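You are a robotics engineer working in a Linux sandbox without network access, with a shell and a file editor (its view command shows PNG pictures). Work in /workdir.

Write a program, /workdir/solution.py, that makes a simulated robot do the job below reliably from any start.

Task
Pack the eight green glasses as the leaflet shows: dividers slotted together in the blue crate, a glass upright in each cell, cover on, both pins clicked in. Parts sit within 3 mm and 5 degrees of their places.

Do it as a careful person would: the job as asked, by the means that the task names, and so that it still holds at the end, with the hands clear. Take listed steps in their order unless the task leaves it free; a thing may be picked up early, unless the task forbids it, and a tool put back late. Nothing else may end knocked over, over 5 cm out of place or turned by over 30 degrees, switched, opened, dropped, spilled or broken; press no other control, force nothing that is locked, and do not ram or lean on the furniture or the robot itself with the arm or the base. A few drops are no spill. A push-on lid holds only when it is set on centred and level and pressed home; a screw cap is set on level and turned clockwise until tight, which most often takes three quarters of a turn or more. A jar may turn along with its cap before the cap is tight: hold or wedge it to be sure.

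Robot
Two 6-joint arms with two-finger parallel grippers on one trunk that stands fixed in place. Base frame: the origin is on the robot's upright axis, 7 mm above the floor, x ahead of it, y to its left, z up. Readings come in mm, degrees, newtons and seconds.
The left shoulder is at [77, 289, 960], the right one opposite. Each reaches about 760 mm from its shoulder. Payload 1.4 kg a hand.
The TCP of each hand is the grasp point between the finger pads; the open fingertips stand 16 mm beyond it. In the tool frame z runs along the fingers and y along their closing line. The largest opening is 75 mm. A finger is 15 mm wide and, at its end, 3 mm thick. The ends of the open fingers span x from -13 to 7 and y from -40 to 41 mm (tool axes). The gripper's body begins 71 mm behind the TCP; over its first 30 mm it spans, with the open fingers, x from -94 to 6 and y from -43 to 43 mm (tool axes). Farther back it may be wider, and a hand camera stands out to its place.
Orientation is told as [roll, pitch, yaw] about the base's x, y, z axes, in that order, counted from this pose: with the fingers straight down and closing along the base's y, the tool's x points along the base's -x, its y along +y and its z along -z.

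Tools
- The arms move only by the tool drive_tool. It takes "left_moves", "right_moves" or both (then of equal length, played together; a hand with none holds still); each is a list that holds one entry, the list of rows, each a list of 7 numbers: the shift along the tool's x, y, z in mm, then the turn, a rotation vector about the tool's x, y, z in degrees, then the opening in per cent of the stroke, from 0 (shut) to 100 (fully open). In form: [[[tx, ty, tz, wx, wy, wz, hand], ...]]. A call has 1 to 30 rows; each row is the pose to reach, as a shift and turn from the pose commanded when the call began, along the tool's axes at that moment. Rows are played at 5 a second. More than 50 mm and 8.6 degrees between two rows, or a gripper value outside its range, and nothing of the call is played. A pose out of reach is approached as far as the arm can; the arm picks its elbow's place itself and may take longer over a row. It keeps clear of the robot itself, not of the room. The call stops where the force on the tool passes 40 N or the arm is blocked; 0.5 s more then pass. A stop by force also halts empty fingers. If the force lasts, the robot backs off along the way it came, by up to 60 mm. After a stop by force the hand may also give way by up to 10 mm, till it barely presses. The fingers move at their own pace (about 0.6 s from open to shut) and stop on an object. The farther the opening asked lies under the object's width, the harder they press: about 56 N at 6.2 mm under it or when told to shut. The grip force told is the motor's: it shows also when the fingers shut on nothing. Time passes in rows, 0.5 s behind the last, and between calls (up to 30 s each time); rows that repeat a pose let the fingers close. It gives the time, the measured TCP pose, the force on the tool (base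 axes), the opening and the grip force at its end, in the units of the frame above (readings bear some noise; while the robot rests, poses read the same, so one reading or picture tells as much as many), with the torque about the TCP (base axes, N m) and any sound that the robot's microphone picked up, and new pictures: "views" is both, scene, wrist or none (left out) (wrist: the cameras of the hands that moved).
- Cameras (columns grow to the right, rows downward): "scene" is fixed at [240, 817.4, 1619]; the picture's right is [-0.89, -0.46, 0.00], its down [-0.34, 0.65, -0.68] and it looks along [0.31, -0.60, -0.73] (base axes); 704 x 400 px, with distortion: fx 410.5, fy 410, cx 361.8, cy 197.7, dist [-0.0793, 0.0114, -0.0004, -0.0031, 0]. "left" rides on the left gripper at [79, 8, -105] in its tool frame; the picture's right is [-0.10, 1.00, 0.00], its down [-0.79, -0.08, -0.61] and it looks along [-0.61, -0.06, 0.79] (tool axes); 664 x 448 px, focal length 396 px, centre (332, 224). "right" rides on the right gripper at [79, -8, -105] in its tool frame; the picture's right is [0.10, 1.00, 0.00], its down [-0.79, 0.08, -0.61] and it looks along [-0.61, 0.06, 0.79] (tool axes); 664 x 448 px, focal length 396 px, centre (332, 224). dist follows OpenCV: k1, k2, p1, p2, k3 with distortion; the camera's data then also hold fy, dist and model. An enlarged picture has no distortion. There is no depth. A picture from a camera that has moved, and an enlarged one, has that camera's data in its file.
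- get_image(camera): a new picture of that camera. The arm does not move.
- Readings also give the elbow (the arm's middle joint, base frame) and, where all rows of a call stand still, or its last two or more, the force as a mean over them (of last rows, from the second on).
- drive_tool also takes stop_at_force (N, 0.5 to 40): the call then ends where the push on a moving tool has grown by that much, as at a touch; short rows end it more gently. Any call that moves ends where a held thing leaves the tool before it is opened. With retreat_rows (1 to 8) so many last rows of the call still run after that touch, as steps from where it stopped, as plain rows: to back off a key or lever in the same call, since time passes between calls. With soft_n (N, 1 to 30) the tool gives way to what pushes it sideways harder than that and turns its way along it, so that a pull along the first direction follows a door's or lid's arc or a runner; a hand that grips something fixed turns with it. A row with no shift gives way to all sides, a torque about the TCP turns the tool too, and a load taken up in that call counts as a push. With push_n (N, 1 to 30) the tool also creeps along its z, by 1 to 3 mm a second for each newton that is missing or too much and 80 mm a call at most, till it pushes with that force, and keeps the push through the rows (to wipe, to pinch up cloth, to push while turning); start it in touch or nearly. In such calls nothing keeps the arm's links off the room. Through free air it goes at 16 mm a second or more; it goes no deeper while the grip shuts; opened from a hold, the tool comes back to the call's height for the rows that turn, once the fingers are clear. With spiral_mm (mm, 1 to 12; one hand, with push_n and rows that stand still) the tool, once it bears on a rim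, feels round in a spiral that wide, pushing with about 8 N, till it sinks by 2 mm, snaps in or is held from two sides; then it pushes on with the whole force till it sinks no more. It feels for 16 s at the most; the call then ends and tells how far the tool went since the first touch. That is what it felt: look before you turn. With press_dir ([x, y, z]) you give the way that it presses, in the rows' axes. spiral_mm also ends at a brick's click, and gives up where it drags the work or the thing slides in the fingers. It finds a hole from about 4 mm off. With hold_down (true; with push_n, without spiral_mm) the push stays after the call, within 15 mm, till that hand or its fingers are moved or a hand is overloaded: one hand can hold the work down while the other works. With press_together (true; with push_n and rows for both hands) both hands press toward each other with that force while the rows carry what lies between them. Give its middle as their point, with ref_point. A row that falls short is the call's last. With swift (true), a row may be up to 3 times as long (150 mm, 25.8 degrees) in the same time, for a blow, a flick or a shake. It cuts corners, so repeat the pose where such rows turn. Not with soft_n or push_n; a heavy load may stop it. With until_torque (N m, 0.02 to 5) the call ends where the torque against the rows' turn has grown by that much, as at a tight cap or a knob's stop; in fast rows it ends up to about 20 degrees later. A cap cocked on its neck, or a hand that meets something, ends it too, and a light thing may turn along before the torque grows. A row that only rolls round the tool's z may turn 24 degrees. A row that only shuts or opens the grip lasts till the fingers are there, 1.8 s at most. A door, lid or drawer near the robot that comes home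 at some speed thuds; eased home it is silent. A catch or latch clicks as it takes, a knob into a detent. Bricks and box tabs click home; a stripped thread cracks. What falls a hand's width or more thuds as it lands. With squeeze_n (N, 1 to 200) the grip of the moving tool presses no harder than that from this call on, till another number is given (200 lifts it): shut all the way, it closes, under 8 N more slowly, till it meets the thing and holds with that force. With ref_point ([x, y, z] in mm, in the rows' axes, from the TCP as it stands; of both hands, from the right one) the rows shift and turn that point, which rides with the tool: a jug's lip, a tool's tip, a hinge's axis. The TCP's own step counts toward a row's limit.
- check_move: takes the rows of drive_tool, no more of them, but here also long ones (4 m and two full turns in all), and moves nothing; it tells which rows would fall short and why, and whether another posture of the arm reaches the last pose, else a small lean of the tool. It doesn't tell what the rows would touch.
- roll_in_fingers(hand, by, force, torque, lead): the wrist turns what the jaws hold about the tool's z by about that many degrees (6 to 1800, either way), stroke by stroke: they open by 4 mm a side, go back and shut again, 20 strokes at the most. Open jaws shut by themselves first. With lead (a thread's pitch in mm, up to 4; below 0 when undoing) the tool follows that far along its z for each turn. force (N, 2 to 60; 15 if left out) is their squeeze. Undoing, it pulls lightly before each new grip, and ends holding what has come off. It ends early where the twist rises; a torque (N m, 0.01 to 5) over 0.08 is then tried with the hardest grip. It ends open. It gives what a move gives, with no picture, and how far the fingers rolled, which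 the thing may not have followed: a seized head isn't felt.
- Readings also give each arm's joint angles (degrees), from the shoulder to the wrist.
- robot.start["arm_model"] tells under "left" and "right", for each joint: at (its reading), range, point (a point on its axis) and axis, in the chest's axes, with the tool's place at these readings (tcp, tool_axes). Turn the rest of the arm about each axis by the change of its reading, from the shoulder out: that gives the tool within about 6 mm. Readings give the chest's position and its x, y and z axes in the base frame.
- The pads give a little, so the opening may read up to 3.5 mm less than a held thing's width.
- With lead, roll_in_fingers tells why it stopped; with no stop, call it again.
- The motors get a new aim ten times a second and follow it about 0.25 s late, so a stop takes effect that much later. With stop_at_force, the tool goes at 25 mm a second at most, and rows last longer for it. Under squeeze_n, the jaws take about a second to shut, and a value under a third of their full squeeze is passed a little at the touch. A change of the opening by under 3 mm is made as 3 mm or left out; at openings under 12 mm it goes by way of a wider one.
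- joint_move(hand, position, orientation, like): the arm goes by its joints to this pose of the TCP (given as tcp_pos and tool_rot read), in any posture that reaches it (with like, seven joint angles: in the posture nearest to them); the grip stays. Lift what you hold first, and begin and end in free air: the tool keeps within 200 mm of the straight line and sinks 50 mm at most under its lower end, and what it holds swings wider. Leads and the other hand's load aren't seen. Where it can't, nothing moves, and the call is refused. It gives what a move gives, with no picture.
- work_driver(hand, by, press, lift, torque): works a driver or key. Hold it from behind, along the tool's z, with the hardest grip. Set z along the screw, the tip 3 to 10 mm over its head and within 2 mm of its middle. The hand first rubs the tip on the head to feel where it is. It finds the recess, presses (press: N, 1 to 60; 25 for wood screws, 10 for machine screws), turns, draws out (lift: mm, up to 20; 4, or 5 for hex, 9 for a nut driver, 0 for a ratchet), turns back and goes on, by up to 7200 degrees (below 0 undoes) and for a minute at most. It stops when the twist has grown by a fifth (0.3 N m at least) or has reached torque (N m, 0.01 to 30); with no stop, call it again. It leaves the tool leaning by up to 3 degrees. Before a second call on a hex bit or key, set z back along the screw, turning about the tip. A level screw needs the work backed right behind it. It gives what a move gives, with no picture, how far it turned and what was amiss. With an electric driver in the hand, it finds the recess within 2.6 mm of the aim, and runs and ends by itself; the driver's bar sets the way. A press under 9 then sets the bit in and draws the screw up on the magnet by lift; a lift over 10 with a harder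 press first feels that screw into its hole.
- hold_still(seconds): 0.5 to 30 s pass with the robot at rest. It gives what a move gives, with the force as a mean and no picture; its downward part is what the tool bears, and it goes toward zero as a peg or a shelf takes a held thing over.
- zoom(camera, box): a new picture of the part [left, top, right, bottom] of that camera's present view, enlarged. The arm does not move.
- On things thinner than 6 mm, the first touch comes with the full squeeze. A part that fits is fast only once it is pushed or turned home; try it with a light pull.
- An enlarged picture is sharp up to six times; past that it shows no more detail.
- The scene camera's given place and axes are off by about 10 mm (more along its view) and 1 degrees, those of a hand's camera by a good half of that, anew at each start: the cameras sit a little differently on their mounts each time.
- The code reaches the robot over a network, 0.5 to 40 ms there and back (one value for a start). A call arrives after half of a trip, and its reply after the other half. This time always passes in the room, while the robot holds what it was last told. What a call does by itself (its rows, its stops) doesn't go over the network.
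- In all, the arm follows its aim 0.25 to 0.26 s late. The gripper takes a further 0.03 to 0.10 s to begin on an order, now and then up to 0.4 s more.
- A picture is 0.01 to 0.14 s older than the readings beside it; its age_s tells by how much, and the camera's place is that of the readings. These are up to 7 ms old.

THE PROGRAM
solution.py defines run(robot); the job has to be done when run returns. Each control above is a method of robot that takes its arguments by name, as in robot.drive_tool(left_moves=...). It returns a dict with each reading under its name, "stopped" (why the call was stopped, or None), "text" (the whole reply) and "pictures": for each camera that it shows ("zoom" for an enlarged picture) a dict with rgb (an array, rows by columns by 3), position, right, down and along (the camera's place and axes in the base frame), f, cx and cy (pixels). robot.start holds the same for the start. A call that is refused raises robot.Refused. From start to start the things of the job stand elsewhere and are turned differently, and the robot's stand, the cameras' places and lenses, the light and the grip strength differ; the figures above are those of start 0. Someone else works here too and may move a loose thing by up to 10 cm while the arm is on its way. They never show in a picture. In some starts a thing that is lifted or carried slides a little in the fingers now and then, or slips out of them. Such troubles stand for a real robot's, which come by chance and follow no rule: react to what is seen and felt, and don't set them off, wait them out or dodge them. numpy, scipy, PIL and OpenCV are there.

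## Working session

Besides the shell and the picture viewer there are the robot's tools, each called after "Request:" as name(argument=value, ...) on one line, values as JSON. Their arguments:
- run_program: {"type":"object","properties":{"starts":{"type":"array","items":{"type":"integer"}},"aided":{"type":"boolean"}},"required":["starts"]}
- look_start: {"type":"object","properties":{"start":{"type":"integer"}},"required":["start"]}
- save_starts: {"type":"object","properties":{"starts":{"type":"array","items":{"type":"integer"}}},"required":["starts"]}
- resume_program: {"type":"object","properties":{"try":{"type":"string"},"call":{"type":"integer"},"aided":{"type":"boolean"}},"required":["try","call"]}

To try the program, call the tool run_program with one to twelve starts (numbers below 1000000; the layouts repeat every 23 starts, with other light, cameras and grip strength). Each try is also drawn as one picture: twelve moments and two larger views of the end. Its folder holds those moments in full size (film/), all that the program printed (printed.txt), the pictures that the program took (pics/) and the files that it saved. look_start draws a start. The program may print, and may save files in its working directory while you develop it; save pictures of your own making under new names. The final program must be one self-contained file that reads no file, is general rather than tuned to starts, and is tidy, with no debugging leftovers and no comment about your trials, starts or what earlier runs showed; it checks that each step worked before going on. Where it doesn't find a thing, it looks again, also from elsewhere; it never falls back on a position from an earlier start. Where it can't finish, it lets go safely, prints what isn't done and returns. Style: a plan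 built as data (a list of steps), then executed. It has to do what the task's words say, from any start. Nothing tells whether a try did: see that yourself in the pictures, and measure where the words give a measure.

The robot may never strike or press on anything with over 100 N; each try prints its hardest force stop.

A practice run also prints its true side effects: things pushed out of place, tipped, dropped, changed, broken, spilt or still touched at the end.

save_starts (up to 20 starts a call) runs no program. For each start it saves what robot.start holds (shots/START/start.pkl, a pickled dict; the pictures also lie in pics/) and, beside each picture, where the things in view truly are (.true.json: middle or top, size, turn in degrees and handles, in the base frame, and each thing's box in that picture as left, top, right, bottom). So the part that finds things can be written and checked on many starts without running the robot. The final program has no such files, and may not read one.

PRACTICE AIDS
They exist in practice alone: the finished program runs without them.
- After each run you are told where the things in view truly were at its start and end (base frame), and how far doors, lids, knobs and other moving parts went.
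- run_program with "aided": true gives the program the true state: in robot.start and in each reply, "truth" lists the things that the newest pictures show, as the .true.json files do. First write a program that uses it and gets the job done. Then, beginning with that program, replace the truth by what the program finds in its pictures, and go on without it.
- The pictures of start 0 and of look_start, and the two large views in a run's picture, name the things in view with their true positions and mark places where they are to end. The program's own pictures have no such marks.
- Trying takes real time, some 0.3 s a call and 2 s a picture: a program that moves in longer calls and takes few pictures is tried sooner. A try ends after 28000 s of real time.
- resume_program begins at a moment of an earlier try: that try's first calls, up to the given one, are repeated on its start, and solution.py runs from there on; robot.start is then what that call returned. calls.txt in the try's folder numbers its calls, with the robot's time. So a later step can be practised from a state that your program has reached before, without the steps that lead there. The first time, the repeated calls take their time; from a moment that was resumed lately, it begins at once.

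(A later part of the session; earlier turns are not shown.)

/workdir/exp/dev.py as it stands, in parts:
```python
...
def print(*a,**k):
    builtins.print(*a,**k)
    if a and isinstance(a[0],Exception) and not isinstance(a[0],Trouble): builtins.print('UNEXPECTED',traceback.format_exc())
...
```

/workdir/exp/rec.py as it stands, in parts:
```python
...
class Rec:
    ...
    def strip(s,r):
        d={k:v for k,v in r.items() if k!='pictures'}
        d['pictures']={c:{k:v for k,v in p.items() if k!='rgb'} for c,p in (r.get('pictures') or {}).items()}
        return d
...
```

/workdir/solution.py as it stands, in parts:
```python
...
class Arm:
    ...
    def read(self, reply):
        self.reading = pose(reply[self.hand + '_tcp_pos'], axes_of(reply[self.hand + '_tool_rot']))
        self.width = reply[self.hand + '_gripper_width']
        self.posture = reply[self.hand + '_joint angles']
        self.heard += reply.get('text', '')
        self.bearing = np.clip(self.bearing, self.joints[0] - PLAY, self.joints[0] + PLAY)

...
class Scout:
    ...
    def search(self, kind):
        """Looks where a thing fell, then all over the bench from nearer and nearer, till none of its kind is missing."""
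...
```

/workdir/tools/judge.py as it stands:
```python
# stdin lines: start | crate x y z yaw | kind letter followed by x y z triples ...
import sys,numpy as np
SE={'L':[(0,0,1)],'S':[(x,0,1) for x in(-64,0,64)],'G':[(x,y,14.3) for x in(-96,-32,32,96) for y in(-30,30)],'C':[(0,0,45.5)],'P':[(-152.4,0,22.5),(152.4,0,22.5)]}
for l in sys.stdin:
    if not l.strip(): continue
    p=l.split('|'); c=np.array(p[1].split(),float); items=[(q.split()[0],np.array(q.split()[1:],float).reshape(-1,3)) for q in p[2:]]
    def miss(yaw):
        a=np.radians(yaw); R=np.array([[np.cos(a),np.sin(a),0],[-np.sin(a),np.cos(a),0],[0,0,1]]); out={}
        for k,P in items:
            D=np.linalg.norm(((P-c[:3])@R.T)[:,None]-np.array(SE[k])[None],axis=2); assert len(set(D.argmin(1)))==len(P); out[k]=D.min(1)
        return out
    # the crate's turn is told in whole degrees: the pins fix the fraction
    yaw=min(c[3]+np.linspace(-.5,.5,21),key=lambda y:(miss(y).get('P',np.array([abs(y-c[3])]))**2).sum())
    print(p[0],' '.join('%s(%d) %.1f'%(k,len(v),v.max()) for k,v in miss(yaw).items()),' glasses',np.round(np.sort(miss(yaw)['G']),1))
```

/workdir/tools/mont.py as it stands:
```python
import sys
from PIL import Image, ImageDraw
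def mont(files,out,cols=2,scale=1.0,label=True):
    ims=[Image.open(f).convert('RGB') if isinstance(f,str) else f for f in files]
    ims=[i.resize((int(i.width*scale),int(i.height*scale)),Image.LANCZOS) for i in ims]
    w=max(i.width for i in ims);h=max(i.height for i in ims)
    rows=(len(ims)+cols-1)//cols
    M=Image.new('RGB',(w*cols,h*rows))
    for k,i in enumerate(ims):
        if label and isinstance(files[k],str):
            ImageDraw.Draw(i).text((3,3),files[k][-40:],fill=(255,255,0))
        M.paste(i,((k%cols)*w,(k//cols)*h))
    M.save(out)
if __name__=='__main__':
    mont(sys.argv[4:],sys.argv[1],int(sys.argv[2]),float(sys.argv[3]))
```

Request:
run_program(starts=[312,313,314,315,316,317,318,319,320,321,322,330])

```text
start 312: the program ran to its end; ended at 1063 s after 762 calls; force stops 0; side effects: none; picture: runs/106_start312/film.png
truly, at the start (base frame, mm): blue glass crate middle [484.0, 236.0, 755.0], turned 149.0 degrees; long divider middle [420.0, 583.0, 760.0], turned 15.0 degrees; short divider middle [482.0, 643.0, 760.0], turned 15.0 degrees; short divider middle [336.0, 605.0, 760.0], turned 15.0 degrees; short divider middle [398.0, 665.0, 760.0], turned 15.0 degrees; green dessert glass middle [596.0, 2.0, 774.0], turned -79.0 degrees; green dessert glass middle [632.0, -68.0, 774.0], turned 55.0 degrees; green dessert glass middle [627.0, -155.0, 774.0], turned -79.0 degrees; green dessert glass middle [526.0, 10.0, 774.0], turned 27.0 degrees; green dessert glass middle [551.0, -87.0, 774.0], turned 21.0 degrees; green dessert glass middle [549.0, -171.0, 774.0], turned -79.0 degrees; green dessert glass middle [410.0, 1.0, 774.0], turned 38.0 degrees; green dessert glass middle [433.0, -93.0,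 774.0], turned -170.0 degrees; clear crate cover middle [444.0, 490.0, 773.0], turned 15.0 degrees; red locking pin middle [395.0, -195.0, 744.0], turned 130.0 degrees; red locking pin middle [431.0, -194.0, 762.0], turned -79.0 degrees
truly, at the end (base frame, mm): blue glass crate middle [386.0, 212.0, 755.0], turned 101.0 degrees; long divider middle [386.0, 212.0, 756.0], turned -79.0 degrees; short divider middle [373.0, 275.0, 756.0], turned 11.0 degrees; green dessert glass middle [408.0, 250.0, 770.0], turned 31.0 degrees; green dessert glass middle [338.0, 301.0, 770.0], turned 127.0 degrees; green dessert glass middle [397.0, 311.0, 770.0], turned -151.0 degrees; clear crate cover middle [385.0, 212.0, 801.0], turned -79.0 degrees; red locking pin middle [357.0, 361.0, 778.0], turned -80.0 degrees; divider board middle [427.0, 554.0, 742.0], turned -75.0 degrees
the glass is not where it was

start 313: the program ran to its end; ended at 1058 s after 778 calls; force stops 0; side effects: none; picture: runs/106_start313/film.png
truly, at the start (base frame, mm): blue glass crate middle [424.0, 175.0, 756.0], turned 117.0 degrees; long divider middle [403.0, 535.0, 761.0], turned 12.0 degrees; short divider middle [467.0, 592.0, 761.0], turned 12.0 degrees; short divider middle [321.0, 561.0, 761.0], turned 12.0 degrees; short divider middle [385.0, 617.0, 761.0], turned 12.0 degrees; green dessert glass middle [614.0, -34.0, 774.0], turned -77.0 degrees; green dessert glass middle [632.0, -112.0, 774.0], turned -77.0 degrees; green dessert glass middle [650.0, -190.0, 774.0], turned -77.0 degrees; green dessert glass middle [536.0, -52.0, 774.0], turned -77.0 degrees; green dessert glass middle [554.0, -130.0, 774.0], turned -77.0 degrees; green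 dessert glass middle [572.0, -208.0, 774.0], turned -77.0 degrees; green dessert glass middle [458.0, -71.0, 774.0], turned -77.0 degrees; green dessert glass middle [386.0, -127.0, 772.0], turned -156.0 degrees; clear crate cover middle [423.0, 441.0, 774.0], turned 12.0 degrees; red locking pin middle [526.0, -246.0, 751.0], turned -71.0 degrees; red locking pin middle [481.0, -139.0, 751.0], turned 156.0 degrees
truly, at the end (base frame, mm): blue glass crate middle [424.0, 174.0, 756.0], turned 117.0 degrees; long divider middle [425.0, 174.0, 757.0], turned -63.0 degrees; short divider middle [395.0, 231.0, 757.0], turned 27.0 degrees; short divider middle [454.0, 117.0, 757.0], turned 27.0 degrees; short divider middle [424.0, 174.0, 757.0], turned 27.0 degrees; green dessert glass middle [436.0, 215.0, 770.0], turned -71.0 degrees; green dessert glass middle [466.0, 159.0, 770.0], turned -61.0 degrees; green dessert glass middle [494.0, 102.0, 770.0], turned -32.0 degrees; green dessert glass middle [384.0, 190.0, 770.0], turned -14.0 degrees; green dessert glass middle [440.0, 74.0, 770.0], turned -30.0 degrees; green dessert glass middle [413.0, 132.0, 770.0], turned -27.0 degrees; green dessert glass middle [407.0, 274.0, 770.0], turned -46.0 degrees; green dessert glass middle [354.0, 247.0, 770.0], turned -132.0 degrees; clear crate cover middle [424.0, 175.0, 802.0], turned -63.0 degrees; red locking pin middle [494.0, 39.0, 779.0], turned -102.0 degrees; red locking pin middle [355.0, 310.0, 778.0], turned 90.0 degrees

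start 314: the program ran to its end; ended at 1196 s after 864 calls; force stops 0; side effects: none; picture: runs/106_start314/film.png
truly, at the start (base frame, mm): blue glass crate middle [538.0, -241.0, 769.0], turned 144.0 degrees; long divider middle [614.0, 148.0, 774.0], turned -13.0 degrees; short divider middle [696.0, 172.0, 774.0], turned -13.0 degrees; short divider middle [550.0, 206.0, 774.0], turned -13.0 degrees; short divider middle [633.0, 230.0, 774.0], turned -13.0 degrees; green dessert glass middle [586.0, -461.0, 787.0], turned -103.0 degrees; green dessert glass middle [568.0, -539.0, 787.0], turned -103.0 degrees; green dessert glass middle [409.0, -368.0, 785.0], turned -98.0 degrees; green dessert glass middle [515.0, -431.0, 787.0], turned -157.0 degrees; green dessert glass middle [490.0, -520.0, 787.0], turned -103.0 degrees; green dessert glass middle [472.0, -598.0, 787.0], turned -103.0 degrees; green dessert glass middle [316.0, -545.0, 785.0], turned -78.0 degrees; green dessert glass middle [412.0, -502.0, 787.0], turned -103.0 degrees; clear crate cover middle [592.0, 54.0, 787.0], turned -13.0 degrees; red locking pin middle [310.0, -481.0, 756.0], turned 16.0 degrees; glass board middle [475.0, -517.0, 759.0], turned -103.0 degrees
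truly, at the end (base frame, mm): blue glass crate middle [487.0, -196.0, 769.0], turned 120.0 degrees; long divider middle [487.0, -196.0, 770.0], turned -60.0 degrees; short divider middle [455.0, -141.0, 770.0], turned -150.0 degrees; short divider middle [487.0, -196.0, 770.0], turned -150.0 degrees; green dessert glass middle [530.0, -208.0, 783.0], turned -106.0 degrees; green dessert glass middle [562.0, -265.0, 783.0], turned -84.0 degrees; green dessert glass middle [498.0, -153.0, 783.0], turned -173.0 degrees; green dessert glass middle [445.0, -183.0, 783.0], turned 144.0 degrees; green dessert glass middle [478.0, -238.0, 783.0], turned -88.0 degrees; green dessert glass middle [465.0, -98.0, 783.0], turned 2.0 degrees; green dessert glass middle [414.0, -128.0, 783.0], turned 6.0 degrees; green dessert glass middle [510.0, -294.0, 783.0], turned -80.0 degrees; clear crate cover middle [488.0, -196.0, 815.0], turned -60.0 degrees; red locking pin middle [410.0, -64.0, 791.0], turned 140.0 degrees; red locking pin middle [564.0, -328.0, 792.0], turned -100.0 degrees; glass board middle [475.0, -517.0, 759.0], turned -103.0 degrees

start 315: the program ran to its end; ended at 1144 s after 836 calls; force stops 0; side effects: none; picture: runs/106_start315/film.png
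truly, at the start (base frame, mm): blue glass crate middle [422.0, 201.0, 762.0], turned -33.0 degrees; long divider middle [365.0, 566.0, 767.0], turned 17.0 degrees; short divider middle [424.0, 629.0, 767.0], turned 17.0 degrees; short divider middle [280.0, 584.0, 767.0], turned 17.0 degrees; short divider middle [339.0, 647.0, 767.0], turned 17.0 degrees; green dessert glass middle [595.0, -14.0, 780.0], turned -82.0 degrees; green dessert glass middle [606.0, -94.0, 780.0], turned -82.0 degrees; green dessert glass middle [638.0, -161.0, 780.0], turned -95.0 degrees; green dessert glass middle [516.0, -26.0, 780.0], turned -82.0 degrees; green dessert glass middle [527.0, -105.0, 780.0], turned -82.0 degrees; green dessert glass middle [375.0, -65.0, 780.0], turned 0.0 degrees; green dessert glass middle [437.0, -37.0, 780.0], turned -82.0 degrees; green dessert glass middle [402.0, -169.0, 780.0], turned 7.0 degrees; clear crate cover middle [393.0, 475.0, 780.0], turned 17.0 degrees; red locking pin middle [479.0, -193.0, 769.0], turned -82.0 degrees; red locking pin middle [577.0, -182.0, 757.0], turned -75.0 degrees
truly, at the end (base frame, mm): blue glass crate middle [391.0, 191.0, 762.0], turned -78.0 degrees; long divider middle [390.0, 191.0, 763.0], turned -78.0 degrees; short divider middle [390.0, 191.0, 763.0], turned 12.0 degrees; short divider middle [403.0, 128.0, 763.0], turned 12.0 degrees; short divider middle [377.0, 253.0, 763.0], turned 12.0 degrees; green dessert glass middle [439.0, 103.0, 776.0], turned -58.0 degrees; green dessert glass middle [368.0, 153.0, 776.0], turned -38.0 degrees; green dessert glass middle [427.0, 166.0, 776.0], turned -55.0 degrees; green dessert glass middle [413.0, 227.0, 776.0], turned -80.0 degrees; green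 dessert glass middle [354.0, 216.0, 776.0], turned -130.0 degrees; green dessert glass middle [341.0, 278.0, 776.0], turned 114.0 degrees; green dessert glass middle [400.0, 290.0, 776.0], turned -70.0 degrees; green dessert glass middle [381.0, 91.0, 776.0], turned 43.0 degrees; clear crate cover middle [391.0, 191.0, 808.0], turned -78.0 degrees; red locking pin middle [422.0, 41.0, 785.0], turned 9.0 degrees; red locking pin middle [359.0, 339.0, 785.0], turned 93.0 degrees

start 316: the program ran to its end; ended at 978 s after 722 calls; force stops 0; side effects: none; picture: runs/106_start316/film.png
truly, at the start (base frame, mm): blue glass crate middle [482.0, -47.0, 753.0], turned 129.0 degrees; long divider middle [494.0, 349.0, 758.0], turned 0.0 degrees; short divider middle [569.0, 390.0, 758.0], turned 0.0 degrees; short divider middle [419.0, 391.0, 758.0], turned 0.0 degrees; short divider middle [494.0, 433.0, 758.0], turned 0.0 degrees; green dessert glass middle [620.0, -284.0, 771.0], turned -72.0 degrees; green dessert glass middle [626.0, -352.0, 771.0], turned -83.0 degrees; green dessert glass middle [652.0, -429.0, 771.0], turned -116.0 degrees; green dessert glass middle [537.0, -282.0, 771.0], turned -83.0 degrees; green dessert glass middle [546.0, -362.0, 771.0], turned -83.0 degrees; green dessert glass middle [556.0, -441.0, 771.0], turned -83.0 degrees; green dessert glass middle [419.0, -301.0, 771.0], turned 89.0 degrees; green dessert glass middle [467.0, -371.0, 771.0], turned -83.0 degrees; clear crate cover middle [493.0, 253.0, 771.0], turned 0.0 degrees; red locking pin middle [501.0, -424.0, 748.0], turned 135.0 degrees; red locking pin middle [402.0, -416.0, 748.0], turned 169.0 degrees
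truly, at the end (base frame, mm): blue glass crate middle [441.0, -41.0, 753.0], turned 90.0 degrees; long divider middle [441.0, -41.0, 754.0], turned -90.0 degrees; short divider middle [440.0, -105.0, 754.0], turned 0.0 degrees; short divider middle [441.0, -41.0, 754.0], turned -1.0 degrees; short divider middle [441.0, 23.0, 754.0], turned -1.0 degrees; green dessert glass middle [412.0, 57.0, 767.0], turned -36.0 degrees; green dessert glass middle [470.0, -10.0, 767.0], turned -42.0 degrees; green dessert glass middle [471.0, 53.0, 767.0], turned -67.0 degrees; green dessert glass middle [471.0, -138.0, 767.0], turned -47.0 degrees; green dessert glass middle [410.0, -9.0, 767.0], turned -44.0 degrees; green dessert glass middle [471.0, -73.0, 767.0], turned -35.0 degrees; green dessert glass middle [410.0, -73.0, 767.0], turned 132.0 degrees; green dessert glass middle [410.0, -137.0, 767.0], turned -118.0 degrees; clear crate cover middle [441.0, -42.0, 799.0], turned -90.0 degrees; red locking pin middle [441.0, 112.0, 776.0], turned 81.0 degrees; red locking pin middle [440.0, -194.0, 776.0], turned -99.0 degrees

start 317: the program ran to its end; ended at 1201 s after 866 calls; force stops 0; side effects: none; picture: runs/106_start317/film.png
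truly, at the start (base frame, mm): blue glass crate middle [463.0, 153.0, 765.0], turned -1.0 degrees; long divider middle [381.0, 513.0, 770.0], turned 15.0 degrees; short divider middle [442.0, 573.0, 770.0], turned 15.0 degrees; short divider middle [297.0, 534.0, 770.0], turned 15.0 degrees; short divider middle [359.0, 594.0, 770.0], turned 15.0 degrees; green dessert glass middle [624.0, 0.0, 780.0], turned 0.0 degrees; green dessert glass middle [631.0, -138.0, 784.0], turned -78.0 degrees; green dessert glass middle [705.0, -216.0, 780.0], turned 47.0 degrees; green dessert glass middle [524.0, -61.0, 784.0], turned 179.0 degrees; green dessert glass middle [560.0, -139.0, 784.0], turned 123.0 degrees; green dessert glass middle [593.0, -244.0, 784.0], turned 31.0 degrees; green dessert glass middle [390.0, -53.0, 780.0], turned -154.0 degrees; green dessert glass middle [475.0, -173.0, 784.0], turned -78.0 degrees; clear crate cover middle [405.0, 420.0, 783.0], turned 15.0 degrees; red locking pin middle [426.0, -117.0, 760.0], turned 119.0 degrees; red locking pin middle [434.0, -222.0, 760.0], turned -67.0 degrees
truly, at the end (base frame, mm): blue glass crate middle [446.0, 146.0, 765.0], turned -66.0 degrees; long divider middle [446.0, 146.0, 766.0], turned -66.0 degrees; short divider middle [445.0, 146.0, 766.0], turned 24.0 degrees; short divider middle [419.0, 204.0, 766.0], turned 24.0 degrees; short divider middle [472.0, 88.0, 766.0], turned 24.0 degrees; green dessert glass middle [486.0, 129.0, 780.0], turned 46.0 degrees; green dessert glass middle [513.0, 71.0, 780.0], turned -40.0 degrees; green dessert glass middle [434.0, 246.0, 780.0], turned 63.0 degrees; green dessert glass middle [459.0, 188.0, 780.0], turned -160.0 degrees; green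 dessert glass middle [431.0, 104.0, 780.0], turned 171.0 degrees; green dessert glass middle [405.0, 163.0, 780.0], turned 85.0 degrees; green dessert glass middle [379.0, 221.0, 780.0], turned -9.0 degrees; green dessert glass middle [457.0, 46.0, 780.0], turned -24.0 degrees; clear crate cover middle [445.0, 147.0, 811.0], turned -66.0 degrees; red locking pin middle [508.0, 7.0, 788.0], turned -64.0 degrees; red locking pin middle [384.0, 285.0, 788.0], turned -163.0 degrees
the pin is not where it was

start 318: the program ran to its end; ended at 950 s after 693 calls; force stops 0; side effects: none; picture: runs/106_start318/film.png
truly, at the start (base frame, mm): blue glass crate middle [427.0, 33.0, 756.0], turned -177.0 degrees; long divider middle [444.0, 381.0, 761.0], turned 6.0 degrees; short divider middle [514.0, 431.0, 761.0], turned 6.0 degrees; short divider middle [365.0, 415.0, 761.0], turned 6.0 degrees; short divider middle [435.0, 465.0, 761.0], turned 6.0 degrees; green dessert glass middle [575.0, -231.0, 774.0], turned -167.0 degrees; green dessert glass middle [557.0, -156.0, 766.0], turned 12.0 degrees; green dessert glass middle [575.0, -399.0, 774.0], turned 107.0 degrees; green dessert glass middle [478.0, -223.0, 774.0], turned 128.0 degrees; green dessert glass middle [478.0, -316.0, 774.0], turned -87.0 degrees; green dessert glass middle [482.0, -396.0, 774.0], turned -87.0 degrees; green dessert glass middle [332.0, -185.0, 770.0], turned 61.0 degrees; green dessert glass middle [360.0, -312.0, 774.0], turned -81.0 degrees; clear crate cover middle [454.0, 286.0, 773.0], turned 6.0 degrees; red locking pin middle [331.0, -258.0, 750.0], turned -132.0 degrees; red locking pin middle [264.0, -402.0, 742.0], turned -164.0 degrees
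truly, at the end (base frame, mm): blue glass crate middle [421.0, 23.0, 756.0], turned 96.0 degrees; long divider middle [422.0, 22.0, 757.0], turned -84.0 degrees; short divider middle [414.0, 86.0, 757.0], turned 6.0 degrees; short divider middle [429.0, -41.0, 757.0], turned 6.0 degrees; short divider middle [422.0, 23.0, 757.0], turned 6.0 degrees; green dessert glass middle [447.0, 56.0, 770.0], turned -124.0 degrees; green dessert glass middle [454.0, -6.0, 770.0], turned 40.0 degrees; green dessert glass middle [381.0, 114.0, 770.0], turned 164.0 degrees; green dessert glass middle [461.0, -69.0, 770.0], turned 161.0 degrees; green dessert glass middle [388.0, 50.0, 770.0], turned -36.0 degrees; green dessert glass middle [394.0, -13.0, 770.0], turned -32.0 degrees; green dessert glass middle [441.0, 121.0, 770.0], turned 106.0 degrees; green dessert glass middle [402.0, -76.0, 770.0], turned -115.0 degrees; clear crate cover middle [421.0, 23.0, 801.0], turned -84.0 degrees; red locking pin middle [437.0, -129.0, 778.0], turned -40.0 degrees; red locking pin middle [405.0, 174.0, 778.0], turned -150.0 degrees

start 319: the program ran to its end; ended at 1072 s after 803 calls; force stops 0; side effects: none; picture: runs/106_start319/film.png
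truly, at the start (base frame, mm): blue glass crate middle [528.0, 39.0, 755.0], turned 166.0 degrees; long divider middle [511.0, 403.0, 760.0], turned 5.0 degrees; short divider middle [583.0, 450.0, 760.0], turned 5.0 degrees; short divider middle [433.0, 438.0, 760.0], turned 5.0 degrees; green dessert glass middle [657.0, -174.0, 774.0], turned -33.0 degrees; green dessert glass middle [654.0, -271.0, 774.0], turned -83.0 degrees; green dessert glass middle [664.0, -350.0, 774.0], turned -83.0 degrees; green dessert glass middle [574.0, -201.0, 774.0], turned -142.0 degrees; green dessert glass middle [575.0, -280.0, 774.0], turned -83.0 degrees; green dessert glass middle [570.0, -385.0, 774.0], turned -99.0 degrees; green dessert glass middle [445.0, -187.0, 774.0], turned -123.0 degrees; green dessert glass middle [495.0, -290.0, 774.0], turned -83.0 degrees; clear crate cover middle [483.0, 269.0, 773.0], turned -170.0 degrees; red locking pin middle [433.0, -273.0, 750.0], turned -102.0 degrees; red locking pin middle [465.0, -374.0, 762.0], turned -83.0 degrees; glass board middle [560.0, -282.0, 745.0], turned -83.0 degrees
truly, at the end (base frame, mm): blue glass crate middle [506.0, 8.0, 755.0], turned 108.0 degrees; long divider middle [506.0, 8.0, 756.0], turned -72.0 degrees; short divider middle [526.0, -53.0, 756.0], turned 17.0 degrees; short divider middle [487.0, 69.0, 756.0], turned 17.0 degrees; short divider middle [506.0, 9.0, 756.0], turned 17.0 degrees; green dessert glass middle [525.0, 48.0, 770.0], turned -17.0 degrees; green dessert glass middle [545.0, -13.0, 770.0], turned -33.0 degrees; green dessert glass middle [507.0, 108.0, 770.0], turned -19.0 degrees; green dessert glass middle [562.0, -74.0, 770.0], turned -100.0 degrees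; green dessert glass middle [448.0, 93.0, 770.0], turned -38.0 degrees; green dessert glass middle [469.0, 31.0, 770.0], turned -41.0 degrees; green dessert glass middle [506.0, -92.0, 770.0], turned -163.0 degrees; green dessert glass middle [487.0, -32.0, 770.0], turned -30.0 degrees; clear crate cover middle [507.0, 8.0, 801.0], turned 108.0 degrees; red locking pin middle [460.0, 154.0, 778.0], turned 89.0 degrees; red locking pin middle [552.0, -137.0, 778.0], turned -178.0 degrees

start 320: the program ran to its end; ended at 1034 s after 776 calls; force stops 0; side effects: none; picture: runs/106_start320/film.png
truly, at the start (base frame, mm): blue glass crate middle [425.0, 104.0, 757.0], turned -124.0 degrees; long divider middle [420.0, 491.0, 762.0], turned 0.0 degrees; short divider middle [495.0, 534.0, 762.0], turned 0.0 degrees; short divider middle [345.0, 533.0, 762.0], turned 0.0 degrees; short divider middle [420.0, 575.0, 762.0], turned 0.0 degrees; green dessert glass middle [518.0, -131.0, 775.0], turned 1.0 degrees; green dessert glass middle [530.0, -220.0, 775.0], turned -92.0 degrees; green dessert glass middle [528.0, -300.0, 775.0], turned -92.0 degrees; green dessert glass middle [452.0, -138.0, 775.0], turned -92.0 degrees; green dessert glass middle [450.0, -218.0, 775.0], turned -92.0 degrees; green dessert glass middle [448.0, -298.0, 775.0], turned -92.0 degrees; green dessert glass middle [338.0, -142.0, 775.0], turned -151.0 degrees; green dessert glass middle [349.0, -228.0, 775.0], turned 90.0 degrees; clear crate cover middle [439.0, 376.0, 774.0], turned 1.0 degrees; red locking pin middle [388.0, -296.0, 764.0], turned -92.0 degrees; red locking pin middle [310.0, -310.0, 751.0], turned -125.0 degrees
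truly, at the end (base frame, mm): blue glass crate middle [426.0, 104.0, 757.0], turned -124.0 degrees; long divider middle [426.0, 104.0, 758.0], turned -124.0 degrees; short divider middle [463.0, 157.0, 758.0], turned -34.0 degrees; short divider middle [390.0, 51.0, 758.0], turned -35.0 degrees; short divider middle [426.0, 104.0, 758.0], turned -35.0 degrees; green dessert glass middle [468.0, 112.0, 771.0], turned -14.0 degrees; green dessert glass middle [419.0, 147.0, 771.0], turned -83.0 degrees; green dessert glass middle [383.0, 94.0, 771.0], turned -88.0 degrees; green dessert glass middle [504.0, 166.0, 771.0], turned -120.0 degrees; green dessert glass middle [432.0, 60.0, 771.0], turned -92.0 degrees; green dessert glass middle [397.0, 8.0, 771.0], turned -88.0 degrees; green dessert glass middle [455.0, 200.0, 771.0], turned -83.0 degrees; green dessert glass middle [348.0, 42.0, 771.0], turned 89.0 degrees; clear crate cover middle [426.0, 104.0, 802.0], turned -125.0 degrees; red locking pin middle [340.0, -22.0, 779.0], turned -25.0 degrees; red locking pin middle [512.0, 229.0, 779.0], turned 80.0 degrees

start 321: the program ran to its end; ended at 1113 s after 800 calls; force stops 0; side effects: none; picture: runs/106_start321/film.png
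truly, at the start (base frame, mm): blue glass crate middle [503.0, 66.0, 761.0], turned 85.0 degrees; long divider middle [461.0, 441.0, 766.0], turned 8.0 degrees; short divider middle [529.0, 493.0, 766.0], turned 8.0 degrees; short divider middle [381.0, 471.0, 766.0], turned 8.0 degrees; short divider middle [449.0, 524.0, 766.0], turned 8.0 degrees; green dessert glass middle [638.0, -170.0, 779.0], turned -159.0 degrees; green dessert glass middle [643.0, -240.0, 779.0], turned -83.0 degrees; green dessert glass middle [710.0, -336.0, 776.0], turned -119.0 degrees; green dessert glass middle [554.0, -170.0, 779.0], turned -83.0 degrees; green dessert glass middle [563.0, -250.0, 779.0], turned -83.0 degrees; green dessert glass middle [573.0, -338.0, 779.0], turned -159.0 degrees; green dessert glass middle [441.0, -178.0, 779.0], turned -173.0 degrees; green dessert glass middle [495.0, -235.0, 779.0], turned 179.0 degrees; clear crate cover middle [476.0, 346.0, 778.0], turned 8.0 degrees; red locking pin middle [361.0, -306.0, 748.0], turned -1.0 degrees; red locking pin middle [421.0, -231.0, 755.0], turned -167.0 degrees
truly, at the end (base frame, mm): blue glass crate middle [502.0, 67.0, 761.0], turned 85.0 degrees; long divider middle [502.0, 67.0, 762.0], turned -95.0 degrees; short divider middle [497.0, 3.0, 762.0], turned -5.0 degrees; short divider middle [502.0, 67.0, 762.0], turned -5.0 degrees; green dessert glass middle [530.0, 33.0, 775.0], turned -132.0 degrees; green dessert glass middle [475.0, 101.0, 775.0], turned -48.0 degrees; green dessert glass middle [542.0, 160.0, 775.0], turned 8.0 degrees; green dessert glass middle [524.0, -32.0, 775.0], turned -66.0 degrees; green dessert glass middle [470.0, 38.0, 775.0], turned -38.0 degrees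; green dessert glass middle [482.0, 165.0, 775.0], turned -117.0 degrees; green dessert glass middle [534.0, 97.0, 775.0], turned -171.0 degrees; green dessert glass middle [464.0, -26.0, 775.0], turned -156.0 degrees; clear crate cover middle [502.0, 67.0, 806.0], turned -95.0 degrees; red locking pin middle [515.0, 219.0, 784.0], turned 34.0 degrees; red locking pin middle [488.0, -85.0, 784.0], turned -76.0 degrees; divider board middle [466.0, 411.0, 748.0], turned -82.0 degrees
the glass is not where it was

start 322: the program ran to its end; ended at 1002 s after 739 calls; force stops 0; side effects: none; picture: runs/106_start322/film.png
truly, at the start (base frame, mm): blue glass crate middle [490.0, 68.0, 759.0], turned -131.0 degrees; long divider middle [476.0, 429.0, 764.0], turned 8.0 degrees; short divider middle [544.0, 481.0, 764.0], turned 8.0 degrees; short divider middle [396.0, 460.0, 764.0], turned 8.0 degrees; short divider middle [464.0, 512.0, 764.0], turned 8.0 degrees; green dessert glass middle [651.0, -152.0, 777.0], turned 30.0 degrees; green dessert glass middle [649.0, -260.0, 777.0], turned -79.0 degrees; green dessert glass middle [643.0, -326.0, 777.0], turned 13.0 degrees; green dessert glass middle [571.0, -164.0, 777.0], turned -126.0 degrees; green dessert glass middle [571.0, -296.0, 777.0], turned -165.0 degrees; green dessert glass middle [441.0, -192.0, 777.0], turned 98.0 degrees; green dessert glass middle [431.0, -327.0, 777.0], turned 120.0 degrees; green dessert glass middle [492.0, -291.0, 777.0], turned -79.0 degrees; clear crate cover middle [489.0, 334.0, 777.0], turned 8.0 degrees; red locking pin middle [497.0, -341.0, 754.0], turned 116.0 degrees; red locking pin middle [568.0, -346.0, 754.0], turned 95.0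 degrees
truly, at the end (base frame, mm): blue glass crate middle [408.0, 41.0, 759.0], turned 102.0 degrees; long divider middle [408.0, 41.0, 760.0], turned -78.0 degrees; short divider middle [421.0, -21.0, 760.0], turned 12.0 degrees; short divider middle [408.0, 42.0, 760.0], turned 12.0 degrees; short divider middle [394.0, 104.0, 760.0], turned 12.0 degrees; green dessert glass middle [416.0, 141.0, 773.0], turned 70.0 degrees; green dessert glass middle [359.0, 129.0, 773.0], turned -18.0 degrees; green dessert glass middle [430.0, 79.0, 773.0], turned 67.0 degrees; green dessert glass middle [443.0, 15.0, 773.0], turned -93.0 degrees; green dessert glass middle [372.0, 67.0, 773.0], turned -113.0 degrees; green dessert glass middle [457.0, -46.0, 773.0], turned 56.0 degrees; green dessert glass middle [398.0, -59.0, 773.0], turned 86.0 degrees; green dessert glass middle [386.0, 4.0, 773.0], turned -21.0 degrees; clear crate cover middle [408.0, 42.0, 805.0], turned -78.0 degrees; red locking pin middle [439.0, -108.0, 782.0], turned -90.0 degrees; red locking pin middle [377.0, 191.0, 781.0], turned 96.0 degrees

start 330: the program ran to its end; ended at 1083 s after 793 calls; force stops 0; side effects: none; picture: runs/106_start330/film.png
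truly, at the start (base frame, mm): blue glass crate middle [398.0, 163.0, 757.0], turned 7.0 degrees; long divider middle [318.0, 538.0, 762.0], turned 11.0 degrees; short divider middle [383.0, 594.0, 762.0], turned 11.0 degrees; short divider middle [236.0, 565.0, 762.0], turned 11.0 degrees; short divider middle [302.0, 621.0, 762.0], turned 11.0 degrees; green dessert glass middle [554.0, -34.0, 775.0], turned -75.0 degrees; green dessert glass middle [574.0, -111.0, 775.0], turned -75.0 degrees; green dessert glass middle [563.0, -222.0, 775.0], turned 131.0 degrees; green dessert glass middle [476.0, -54.0, 775.0], turned -75.0 degrees; green dessert glass middle [497.0, -131.0, 775.0], turned -75.0 degrees; green dessert glass middle [427.0, -146.0, 775.0], turned -39.0 degrees; green dessert glass middle [399.0, -74.0, 775.0], turned -75.0 degrees; green dessert glass middle [333.0, -150.0, 772.0], turned -106.0 degrees; clear crate cover middle [337.0, 444.0, 774.0], turned 11.0 degrees; red locking pin middle [496.0, -237.0, 751.0], turned -58.0 degrees; red locking pin middle [323.0, -80.0, 750.0], turned -140.0 degrees
truly, at the end (base frame, mm): blue glass crate middle [356.0, 145.0, 757.0], turned -90.0 degrees; long divider middle [356.0, 145.0, 758.0], turned -90.0 degrees; short divider middle [356.0, 209.0, 758.0], turned 0.0 degrees; short divider middle [356.0, 81.0, 758.0], turned 0.0 degrees; short divider middle [356.0, 145.0, 758.0], turned 0.0 degrees; green dessert glass middle [384.0, 177.0, 771.0], turned -62.0 degrees; green dessert glass middle [386.0, 113.0, 771.0], turned -52.0 degrees; green dessert glass middle [326.0, 114.0, 771.0], turned 162.0 degrees; green dessert glass middle [326.0, 175.0, 771.0], turned -37.0 degrees;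 green dessert glass middle [387.0, 51.0, 771.0], turned -53.0 degrees; green dessert glass middle [328.0, 51.0, 771.0], turned -18.0 degrees; green dessert glass middle [386.0, 239.0, 771.0], turned 18.0 degrees; green dessert glass middle [326.0, 239.0, 771.0], turned -8.0 degrees; clear crate cover middle [357.0, 145.0, 802.0], turned -90.0 degrees; red locking pin middle [357.0, -7.0, 779.0], turned -117.0 degrees; red locking pin middle [356.0, 298.0, 779.0], turned 59.0 degrees
```

```bash
cd /workdir && python3 tools/judge.py <<'E'
312|386 212 755 101|L 386 212 756|S 373 275 756|G 408 250 770 338 301 770 397 311 770|C 385 212 801|P 357 361 778
313|424 174 756 117|L 425 174 757|S 395 231 757 454 117 757 424 174 757|G 436 215 770 466 159 770 494 102 770 384 190 770 440 74 770 413 132 770 407 274 770 354 247 770|C 424 175 802|P 494 39 779 355 310 778
314|487 -196 769 120|L 487 -196 770|S 455 -141 770 487 -196 770|G 530 -208 783 562 -265 783 498 -153 783 445 -183 783 478 -238 783 465 -98 783 414 -128 783 510 -294 783|C 488 -196 815|P 410 -64 791 564 -328 792
315|391 191 762 -78|L 390 191 763|S 390 191 763 403 128 763 377 253 763|G 439 103 776 368 153 776 427 166 776 413 227 776 354 216 776 341 278 776 400 290 776 381 91 776|C 391 191 808|P 422 41 785 359 339 785
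316|441 -41 753 90|L 441 -41 754|S 440 -105 754 441 -41 754 441 23 754|G 412 57 767 470 -10 767 471 53 767 471 -138 767 410 -9 767 471 -73 767 410 -73 767 410 -137 767|C 441 -42 799|P 441 112 776 440 -194 776
317|446 146 765 -66|L 446 146 766|S 445 146 766 419 204 766 472 88 766|G 486 129 780 513 71 780 434 246 780 459 188 780 431 104 780 405 163 780 379 221 780 457 46 780|C 445 147 811|P 508 7 788 384 285 788
318|421 23 756 96|L 422 22 757|S 414 86 757 429 -41 757 422 23 757|G 447 56 770 454 -6 770 381 114 770 461 -69 770 388 50 770 394 -13 770 441 121 770 402 -76 770|C 421 23 801|P 437 -129 778 405 174 778
319|506 8 755 108|L 506 8 756|S 526 -53 756 487 69 756 506 9 756|G 525 48 770 545 -13 770 507 108 770 562 -74 770 448 93 770 469 31 770 506 -92 770 487 -32 770|C 507 8 801|P 460 154 778 552 -137 778
320|426 104 757 -124|L 426 104 758|S 463 157 758 390 51 758 426 104 758|G 468 112 771 419 147 771 383 94 771 504 166 771 432 60 771 397 8 771 455 200 771 348 42 771|C 426 104 802|P 340 -22 779 512 229 779
321|502 67 761 85|L 502 67 762|S 497 3 762 502 67 762|G 530 33 775 475 101 775 542 160 775 524 -32 775 470 38 775 482 165 775 534 97 775 464 -26 775|C 502 67 806|P 515 219 784 488 -85 784
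322|408 41 759 102|L 408 41 760|S 421 -21 760 408 42 760 394 104 760|G 416 141 773 359 129 773 430 79 773 443 15 773 372 67 773 457 -46 773 398 -59 773 386 4 773|C 408 42 805|P 439 -108 782 377 191 781
330|356 145 757 -90|L 356 145 758|S 356 209 758 356 81 758 356 145 758|G 384 177 771 386 113 771 326 114 771 326 175 771 387 51 771 328 51 771 386 239 771 326 239 771|C 357 145 802|P 357 -7 779 356 298 779
E
cat tools/packed.py; python3 tools/packed.py 106 312:386,212,755,101 314:487,-196,769,120 321:502,67,761,85
```

```text
312 L(1) 0.0 S(1) 0.8 G(3) 1.7 C(1) 1.1 P(1) 0.8  glasses [0.9 1.2 1.7]
313 L(1) 1.0 S(3) 0.8 G(8) 1.8 C(1) 1.1 P(2) 0.9  glasses [0.6 0.8 0.9 1.1 1.2 1.4 1.5 1.8]
314 L(1) 0.0 S(2) 0.4 G(8) 1.4 C(1) 1.1 P(2) 0.7  glasses [0.5 0.6 0.6 1.1 1.1 1.3 1.3 1.4]
315 L(1) 1.0 S(3) 1.3 G(8) 1.7 C(1) 0.5 P(2) 1.3  glasses [0.3 0.6 0.6 1.1 1.1 1.3 1.3 1.7]
316 L(1) 0.0 S(3) 0.8 G(8) 2.0 C(1) 1.1 P(2) 0.9  glasses [0.3 0.7 0.9 1.  1.2 1.5 1.9 2. ]
317 L(1) 0.0 S(3) 1.0 G(8) 1.6 C(1) 1.5 P(2) 0.5  glasses [0.8 0.8 0.9 1.  1.  1.  1.1 1.6]
318 L(1) 1.4 S(3) 1.3 G(8) 2.1 C(1) 0.5 P(2) 0.7  glasses [0.4 0.5 0.8 0.9 1.2 1.3 1.7 2.1]
319 L(1) 0.0 S(3) 1.0 G(8) 2.6 C(1) 1.1 P(2) 0.9  glasses [0.8 0.8 1.  1.1 1.6 1.8 2.1 2.6]
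320 L(1) 0.0 S(3) 0.9 G(8) 1.7 C(1) 0.5 P(2) 0.9  glasses [0.6 0.6 0.6 0.6 1.  1.1 1.1 1.7]
321 L(1) 0.0 S(2) 0.7 G(8) 1.6 C(1) 0.5 P(2) 0.8  glasses [0.5 0.6 0.8 1.  1.1 1.1 1.4 1.6]
322 L(1) 0.0 S(3) 1.1 G(8) 1.9 C(1) 1.1 P(2) 0.9  glasses [0.3 0.3 0.8 1.  1.  1.1 1.2 1.9]
330 L(1) 0.0 S(3) 0.2 G(8) 2.7 C(1) 1.1 P(2) 0.9  glasses [0.3 1.1 1.9 1.9 1.9 2.  2.2 2.7]
# packed.py BATCH start:x,y,z,yaw ... : the program's clearest view of the packed crate before the cover
import sys,glob,cv2,json,numpy as np
out=[]
for a in sys.argv[2:]:
    st,c=a.split(':'); c=np.array(c.split(','),float); y=np.radians(c[3]); best=None
    P=np.array([(x*np.cos(y)-v*np.sin(y),x*np.sin(y)+v*np.cos(y),40) for x in(-96,-32,32,96) for v in(-30,30)])+c[:3]
    for f in sorted(glob.glob('runs/%s_start%s/pics/*.png'%(sys.argv[1],st))):
        j=json.load(open(f[:-3]+'json')); q=(P-j['position'])@np.array([j['right'],j['down'],j['along']]).T
        if 'scene' in f or q[:,2].mean()<215 or j["along"][2]>-.75: continue
        u=np.int32(q[:,:2]/q[:,2:]*j['f']+[j['cx'],j['cy']])
        if u.min()<15 or u[:,0].max()>650 or u[:,1].max()>430: continue
        im=cv2.imread(f); h,s,v=cv2.cvtColor(cv2.blur(im,(15,15)),cv2.COLOR_BGR2HSV)[u[:,1],u[:,0]].T
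        m=cv2.cvtColor(im[250:252,330:332],cv2.COLOR_BGR2HSV); sc=min(((h>35)&(h<98)&(s>60)).sum(),7)+int(f.split("/")[-1].split("_")[0])/5000
        if best is None or sc>best[0]: best=sc,f,im
    im=best[2]; cv2.putText(im,best[1][5:],(5,20),0,.6,(0,255,255),2); out.append(cv2.resize(im,(498,336),interpolation=cv2.INTER_AREA))
while len(out)%3: out.append(out[0]*0)
cv2.imwrite('view/packed.png',np.vstack([np.hstack(out[i:i+3]) for i in range(0,len(out),3)]))
```

View /workdir/view/packed.png

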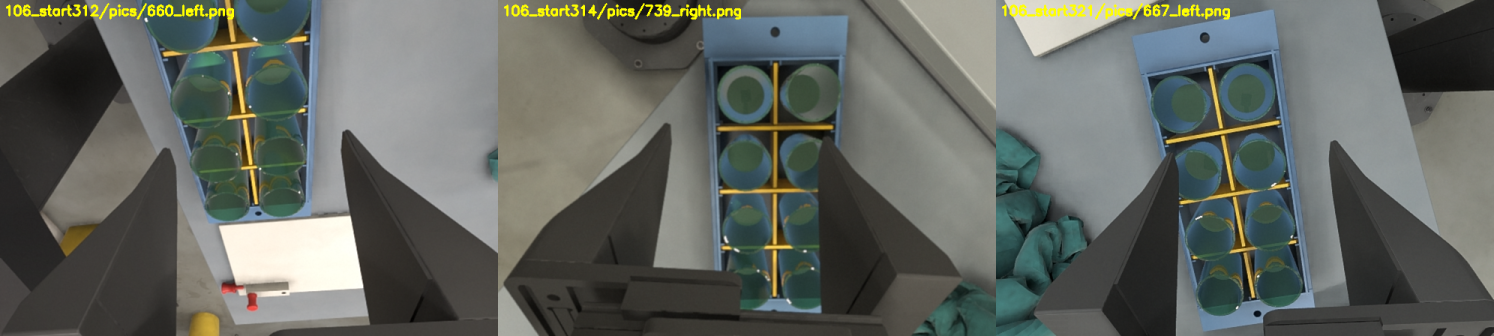

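View /workdir/runs/106_start312/film.png

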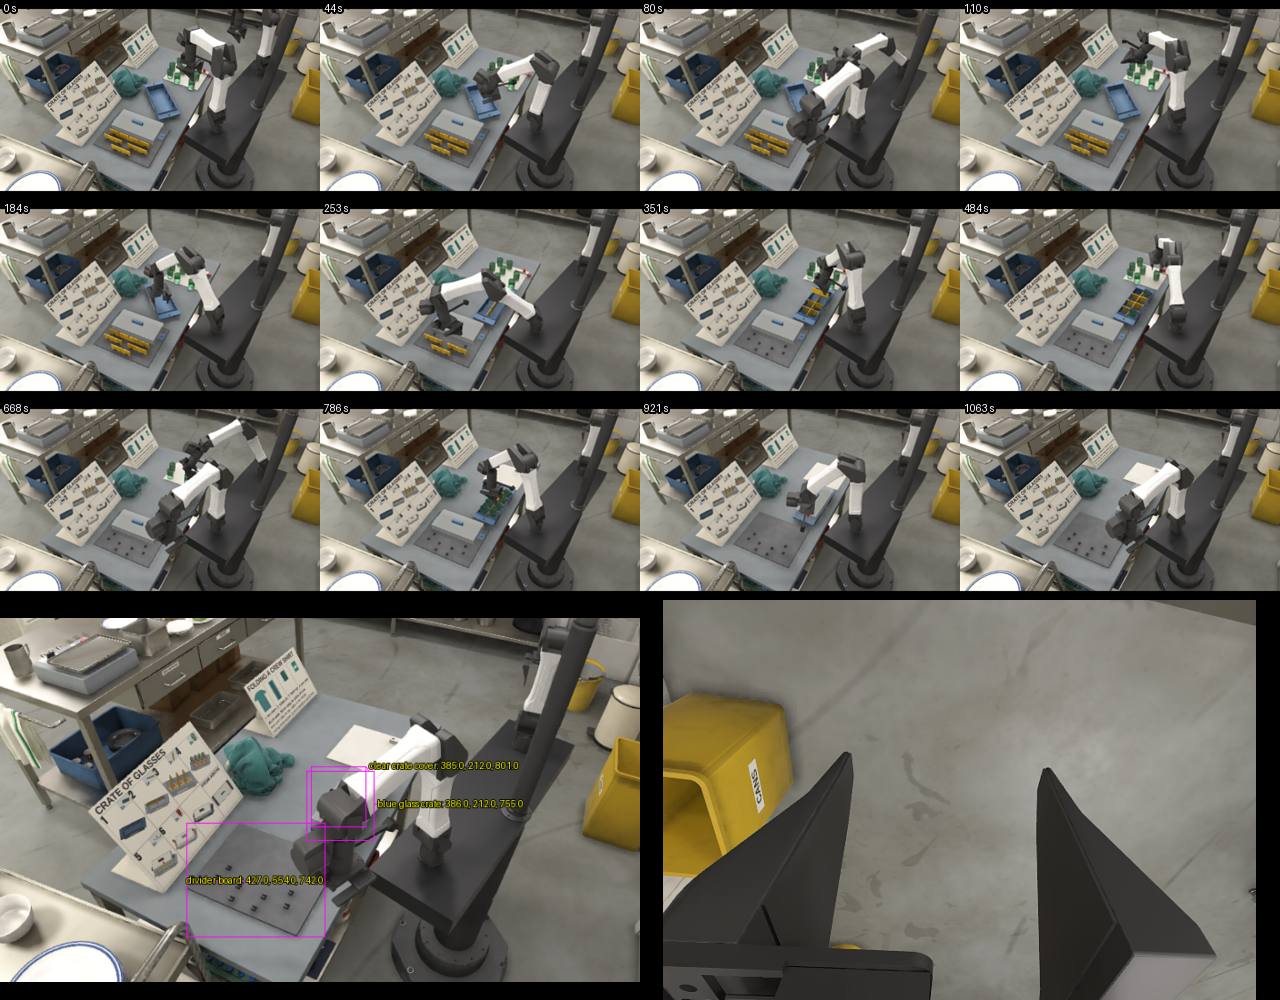

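```bash
cd /workdir && cmp solution.py runs/106_start312/solution.py && echo same; cp -r src /tmp/src_106; cp solution.py /tmp/solution_106.py; python3 tools/mont.py view/a.png 3 0.7 $(ls runs/106_start312/pics/*.png | sort -t/ -k4 -n | tail -3); python3 - <<'E'
import ast,re,collections
s=open('solution.py').read(); t=ast.parse(s); w=collections.Counter(re.findall(r'[A-Za-z_]\w*',s))
names={n.name for n in ast.walk(t) if isinstance(n,(ast.FunctionDef,ast.ClassDef))}|{n.id for n in ast.walk(t) if isinstance(n,ast.Name) and isinstance(n.ctx,ast.Store)}|{a.asname or a.name for n in ast.walk(t) if isinstance(n,(ast.Import,ast.ImportFrom)) for a in n.names}
print('used once:',[n for n in names if w[n]==1]); print('longest line',max(map(len,s.split('\n'))))
print([l.strip() for l in s.split('\n') if re.search(r'\bopen\(|truth|pickle|\btrial|debug|TODO|print\(|start \d',l)])
E
```

```text
same
used once: ['run', '__post_init__']
longest line 127
['def footprint(picture, image, heights):', 'cells = cv2.dilate(footprint(picture, yellow, table + BOARD + np.array([12, 24, 36])), np.ones((5, 5)))', "cells = footprint(picture, mask(picture, 'blue'), table + BOARD + np.array([47, 53, 59]))", 'depth = cv2.GaussianBlur(cv2.distanceTransform(footprint(picture, green, table + np.array([20, 40, 60])),', 'print(trouble)', "print('Not done:', '; '.join(name for name, *_ in undone) or 'nothing')"]
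```

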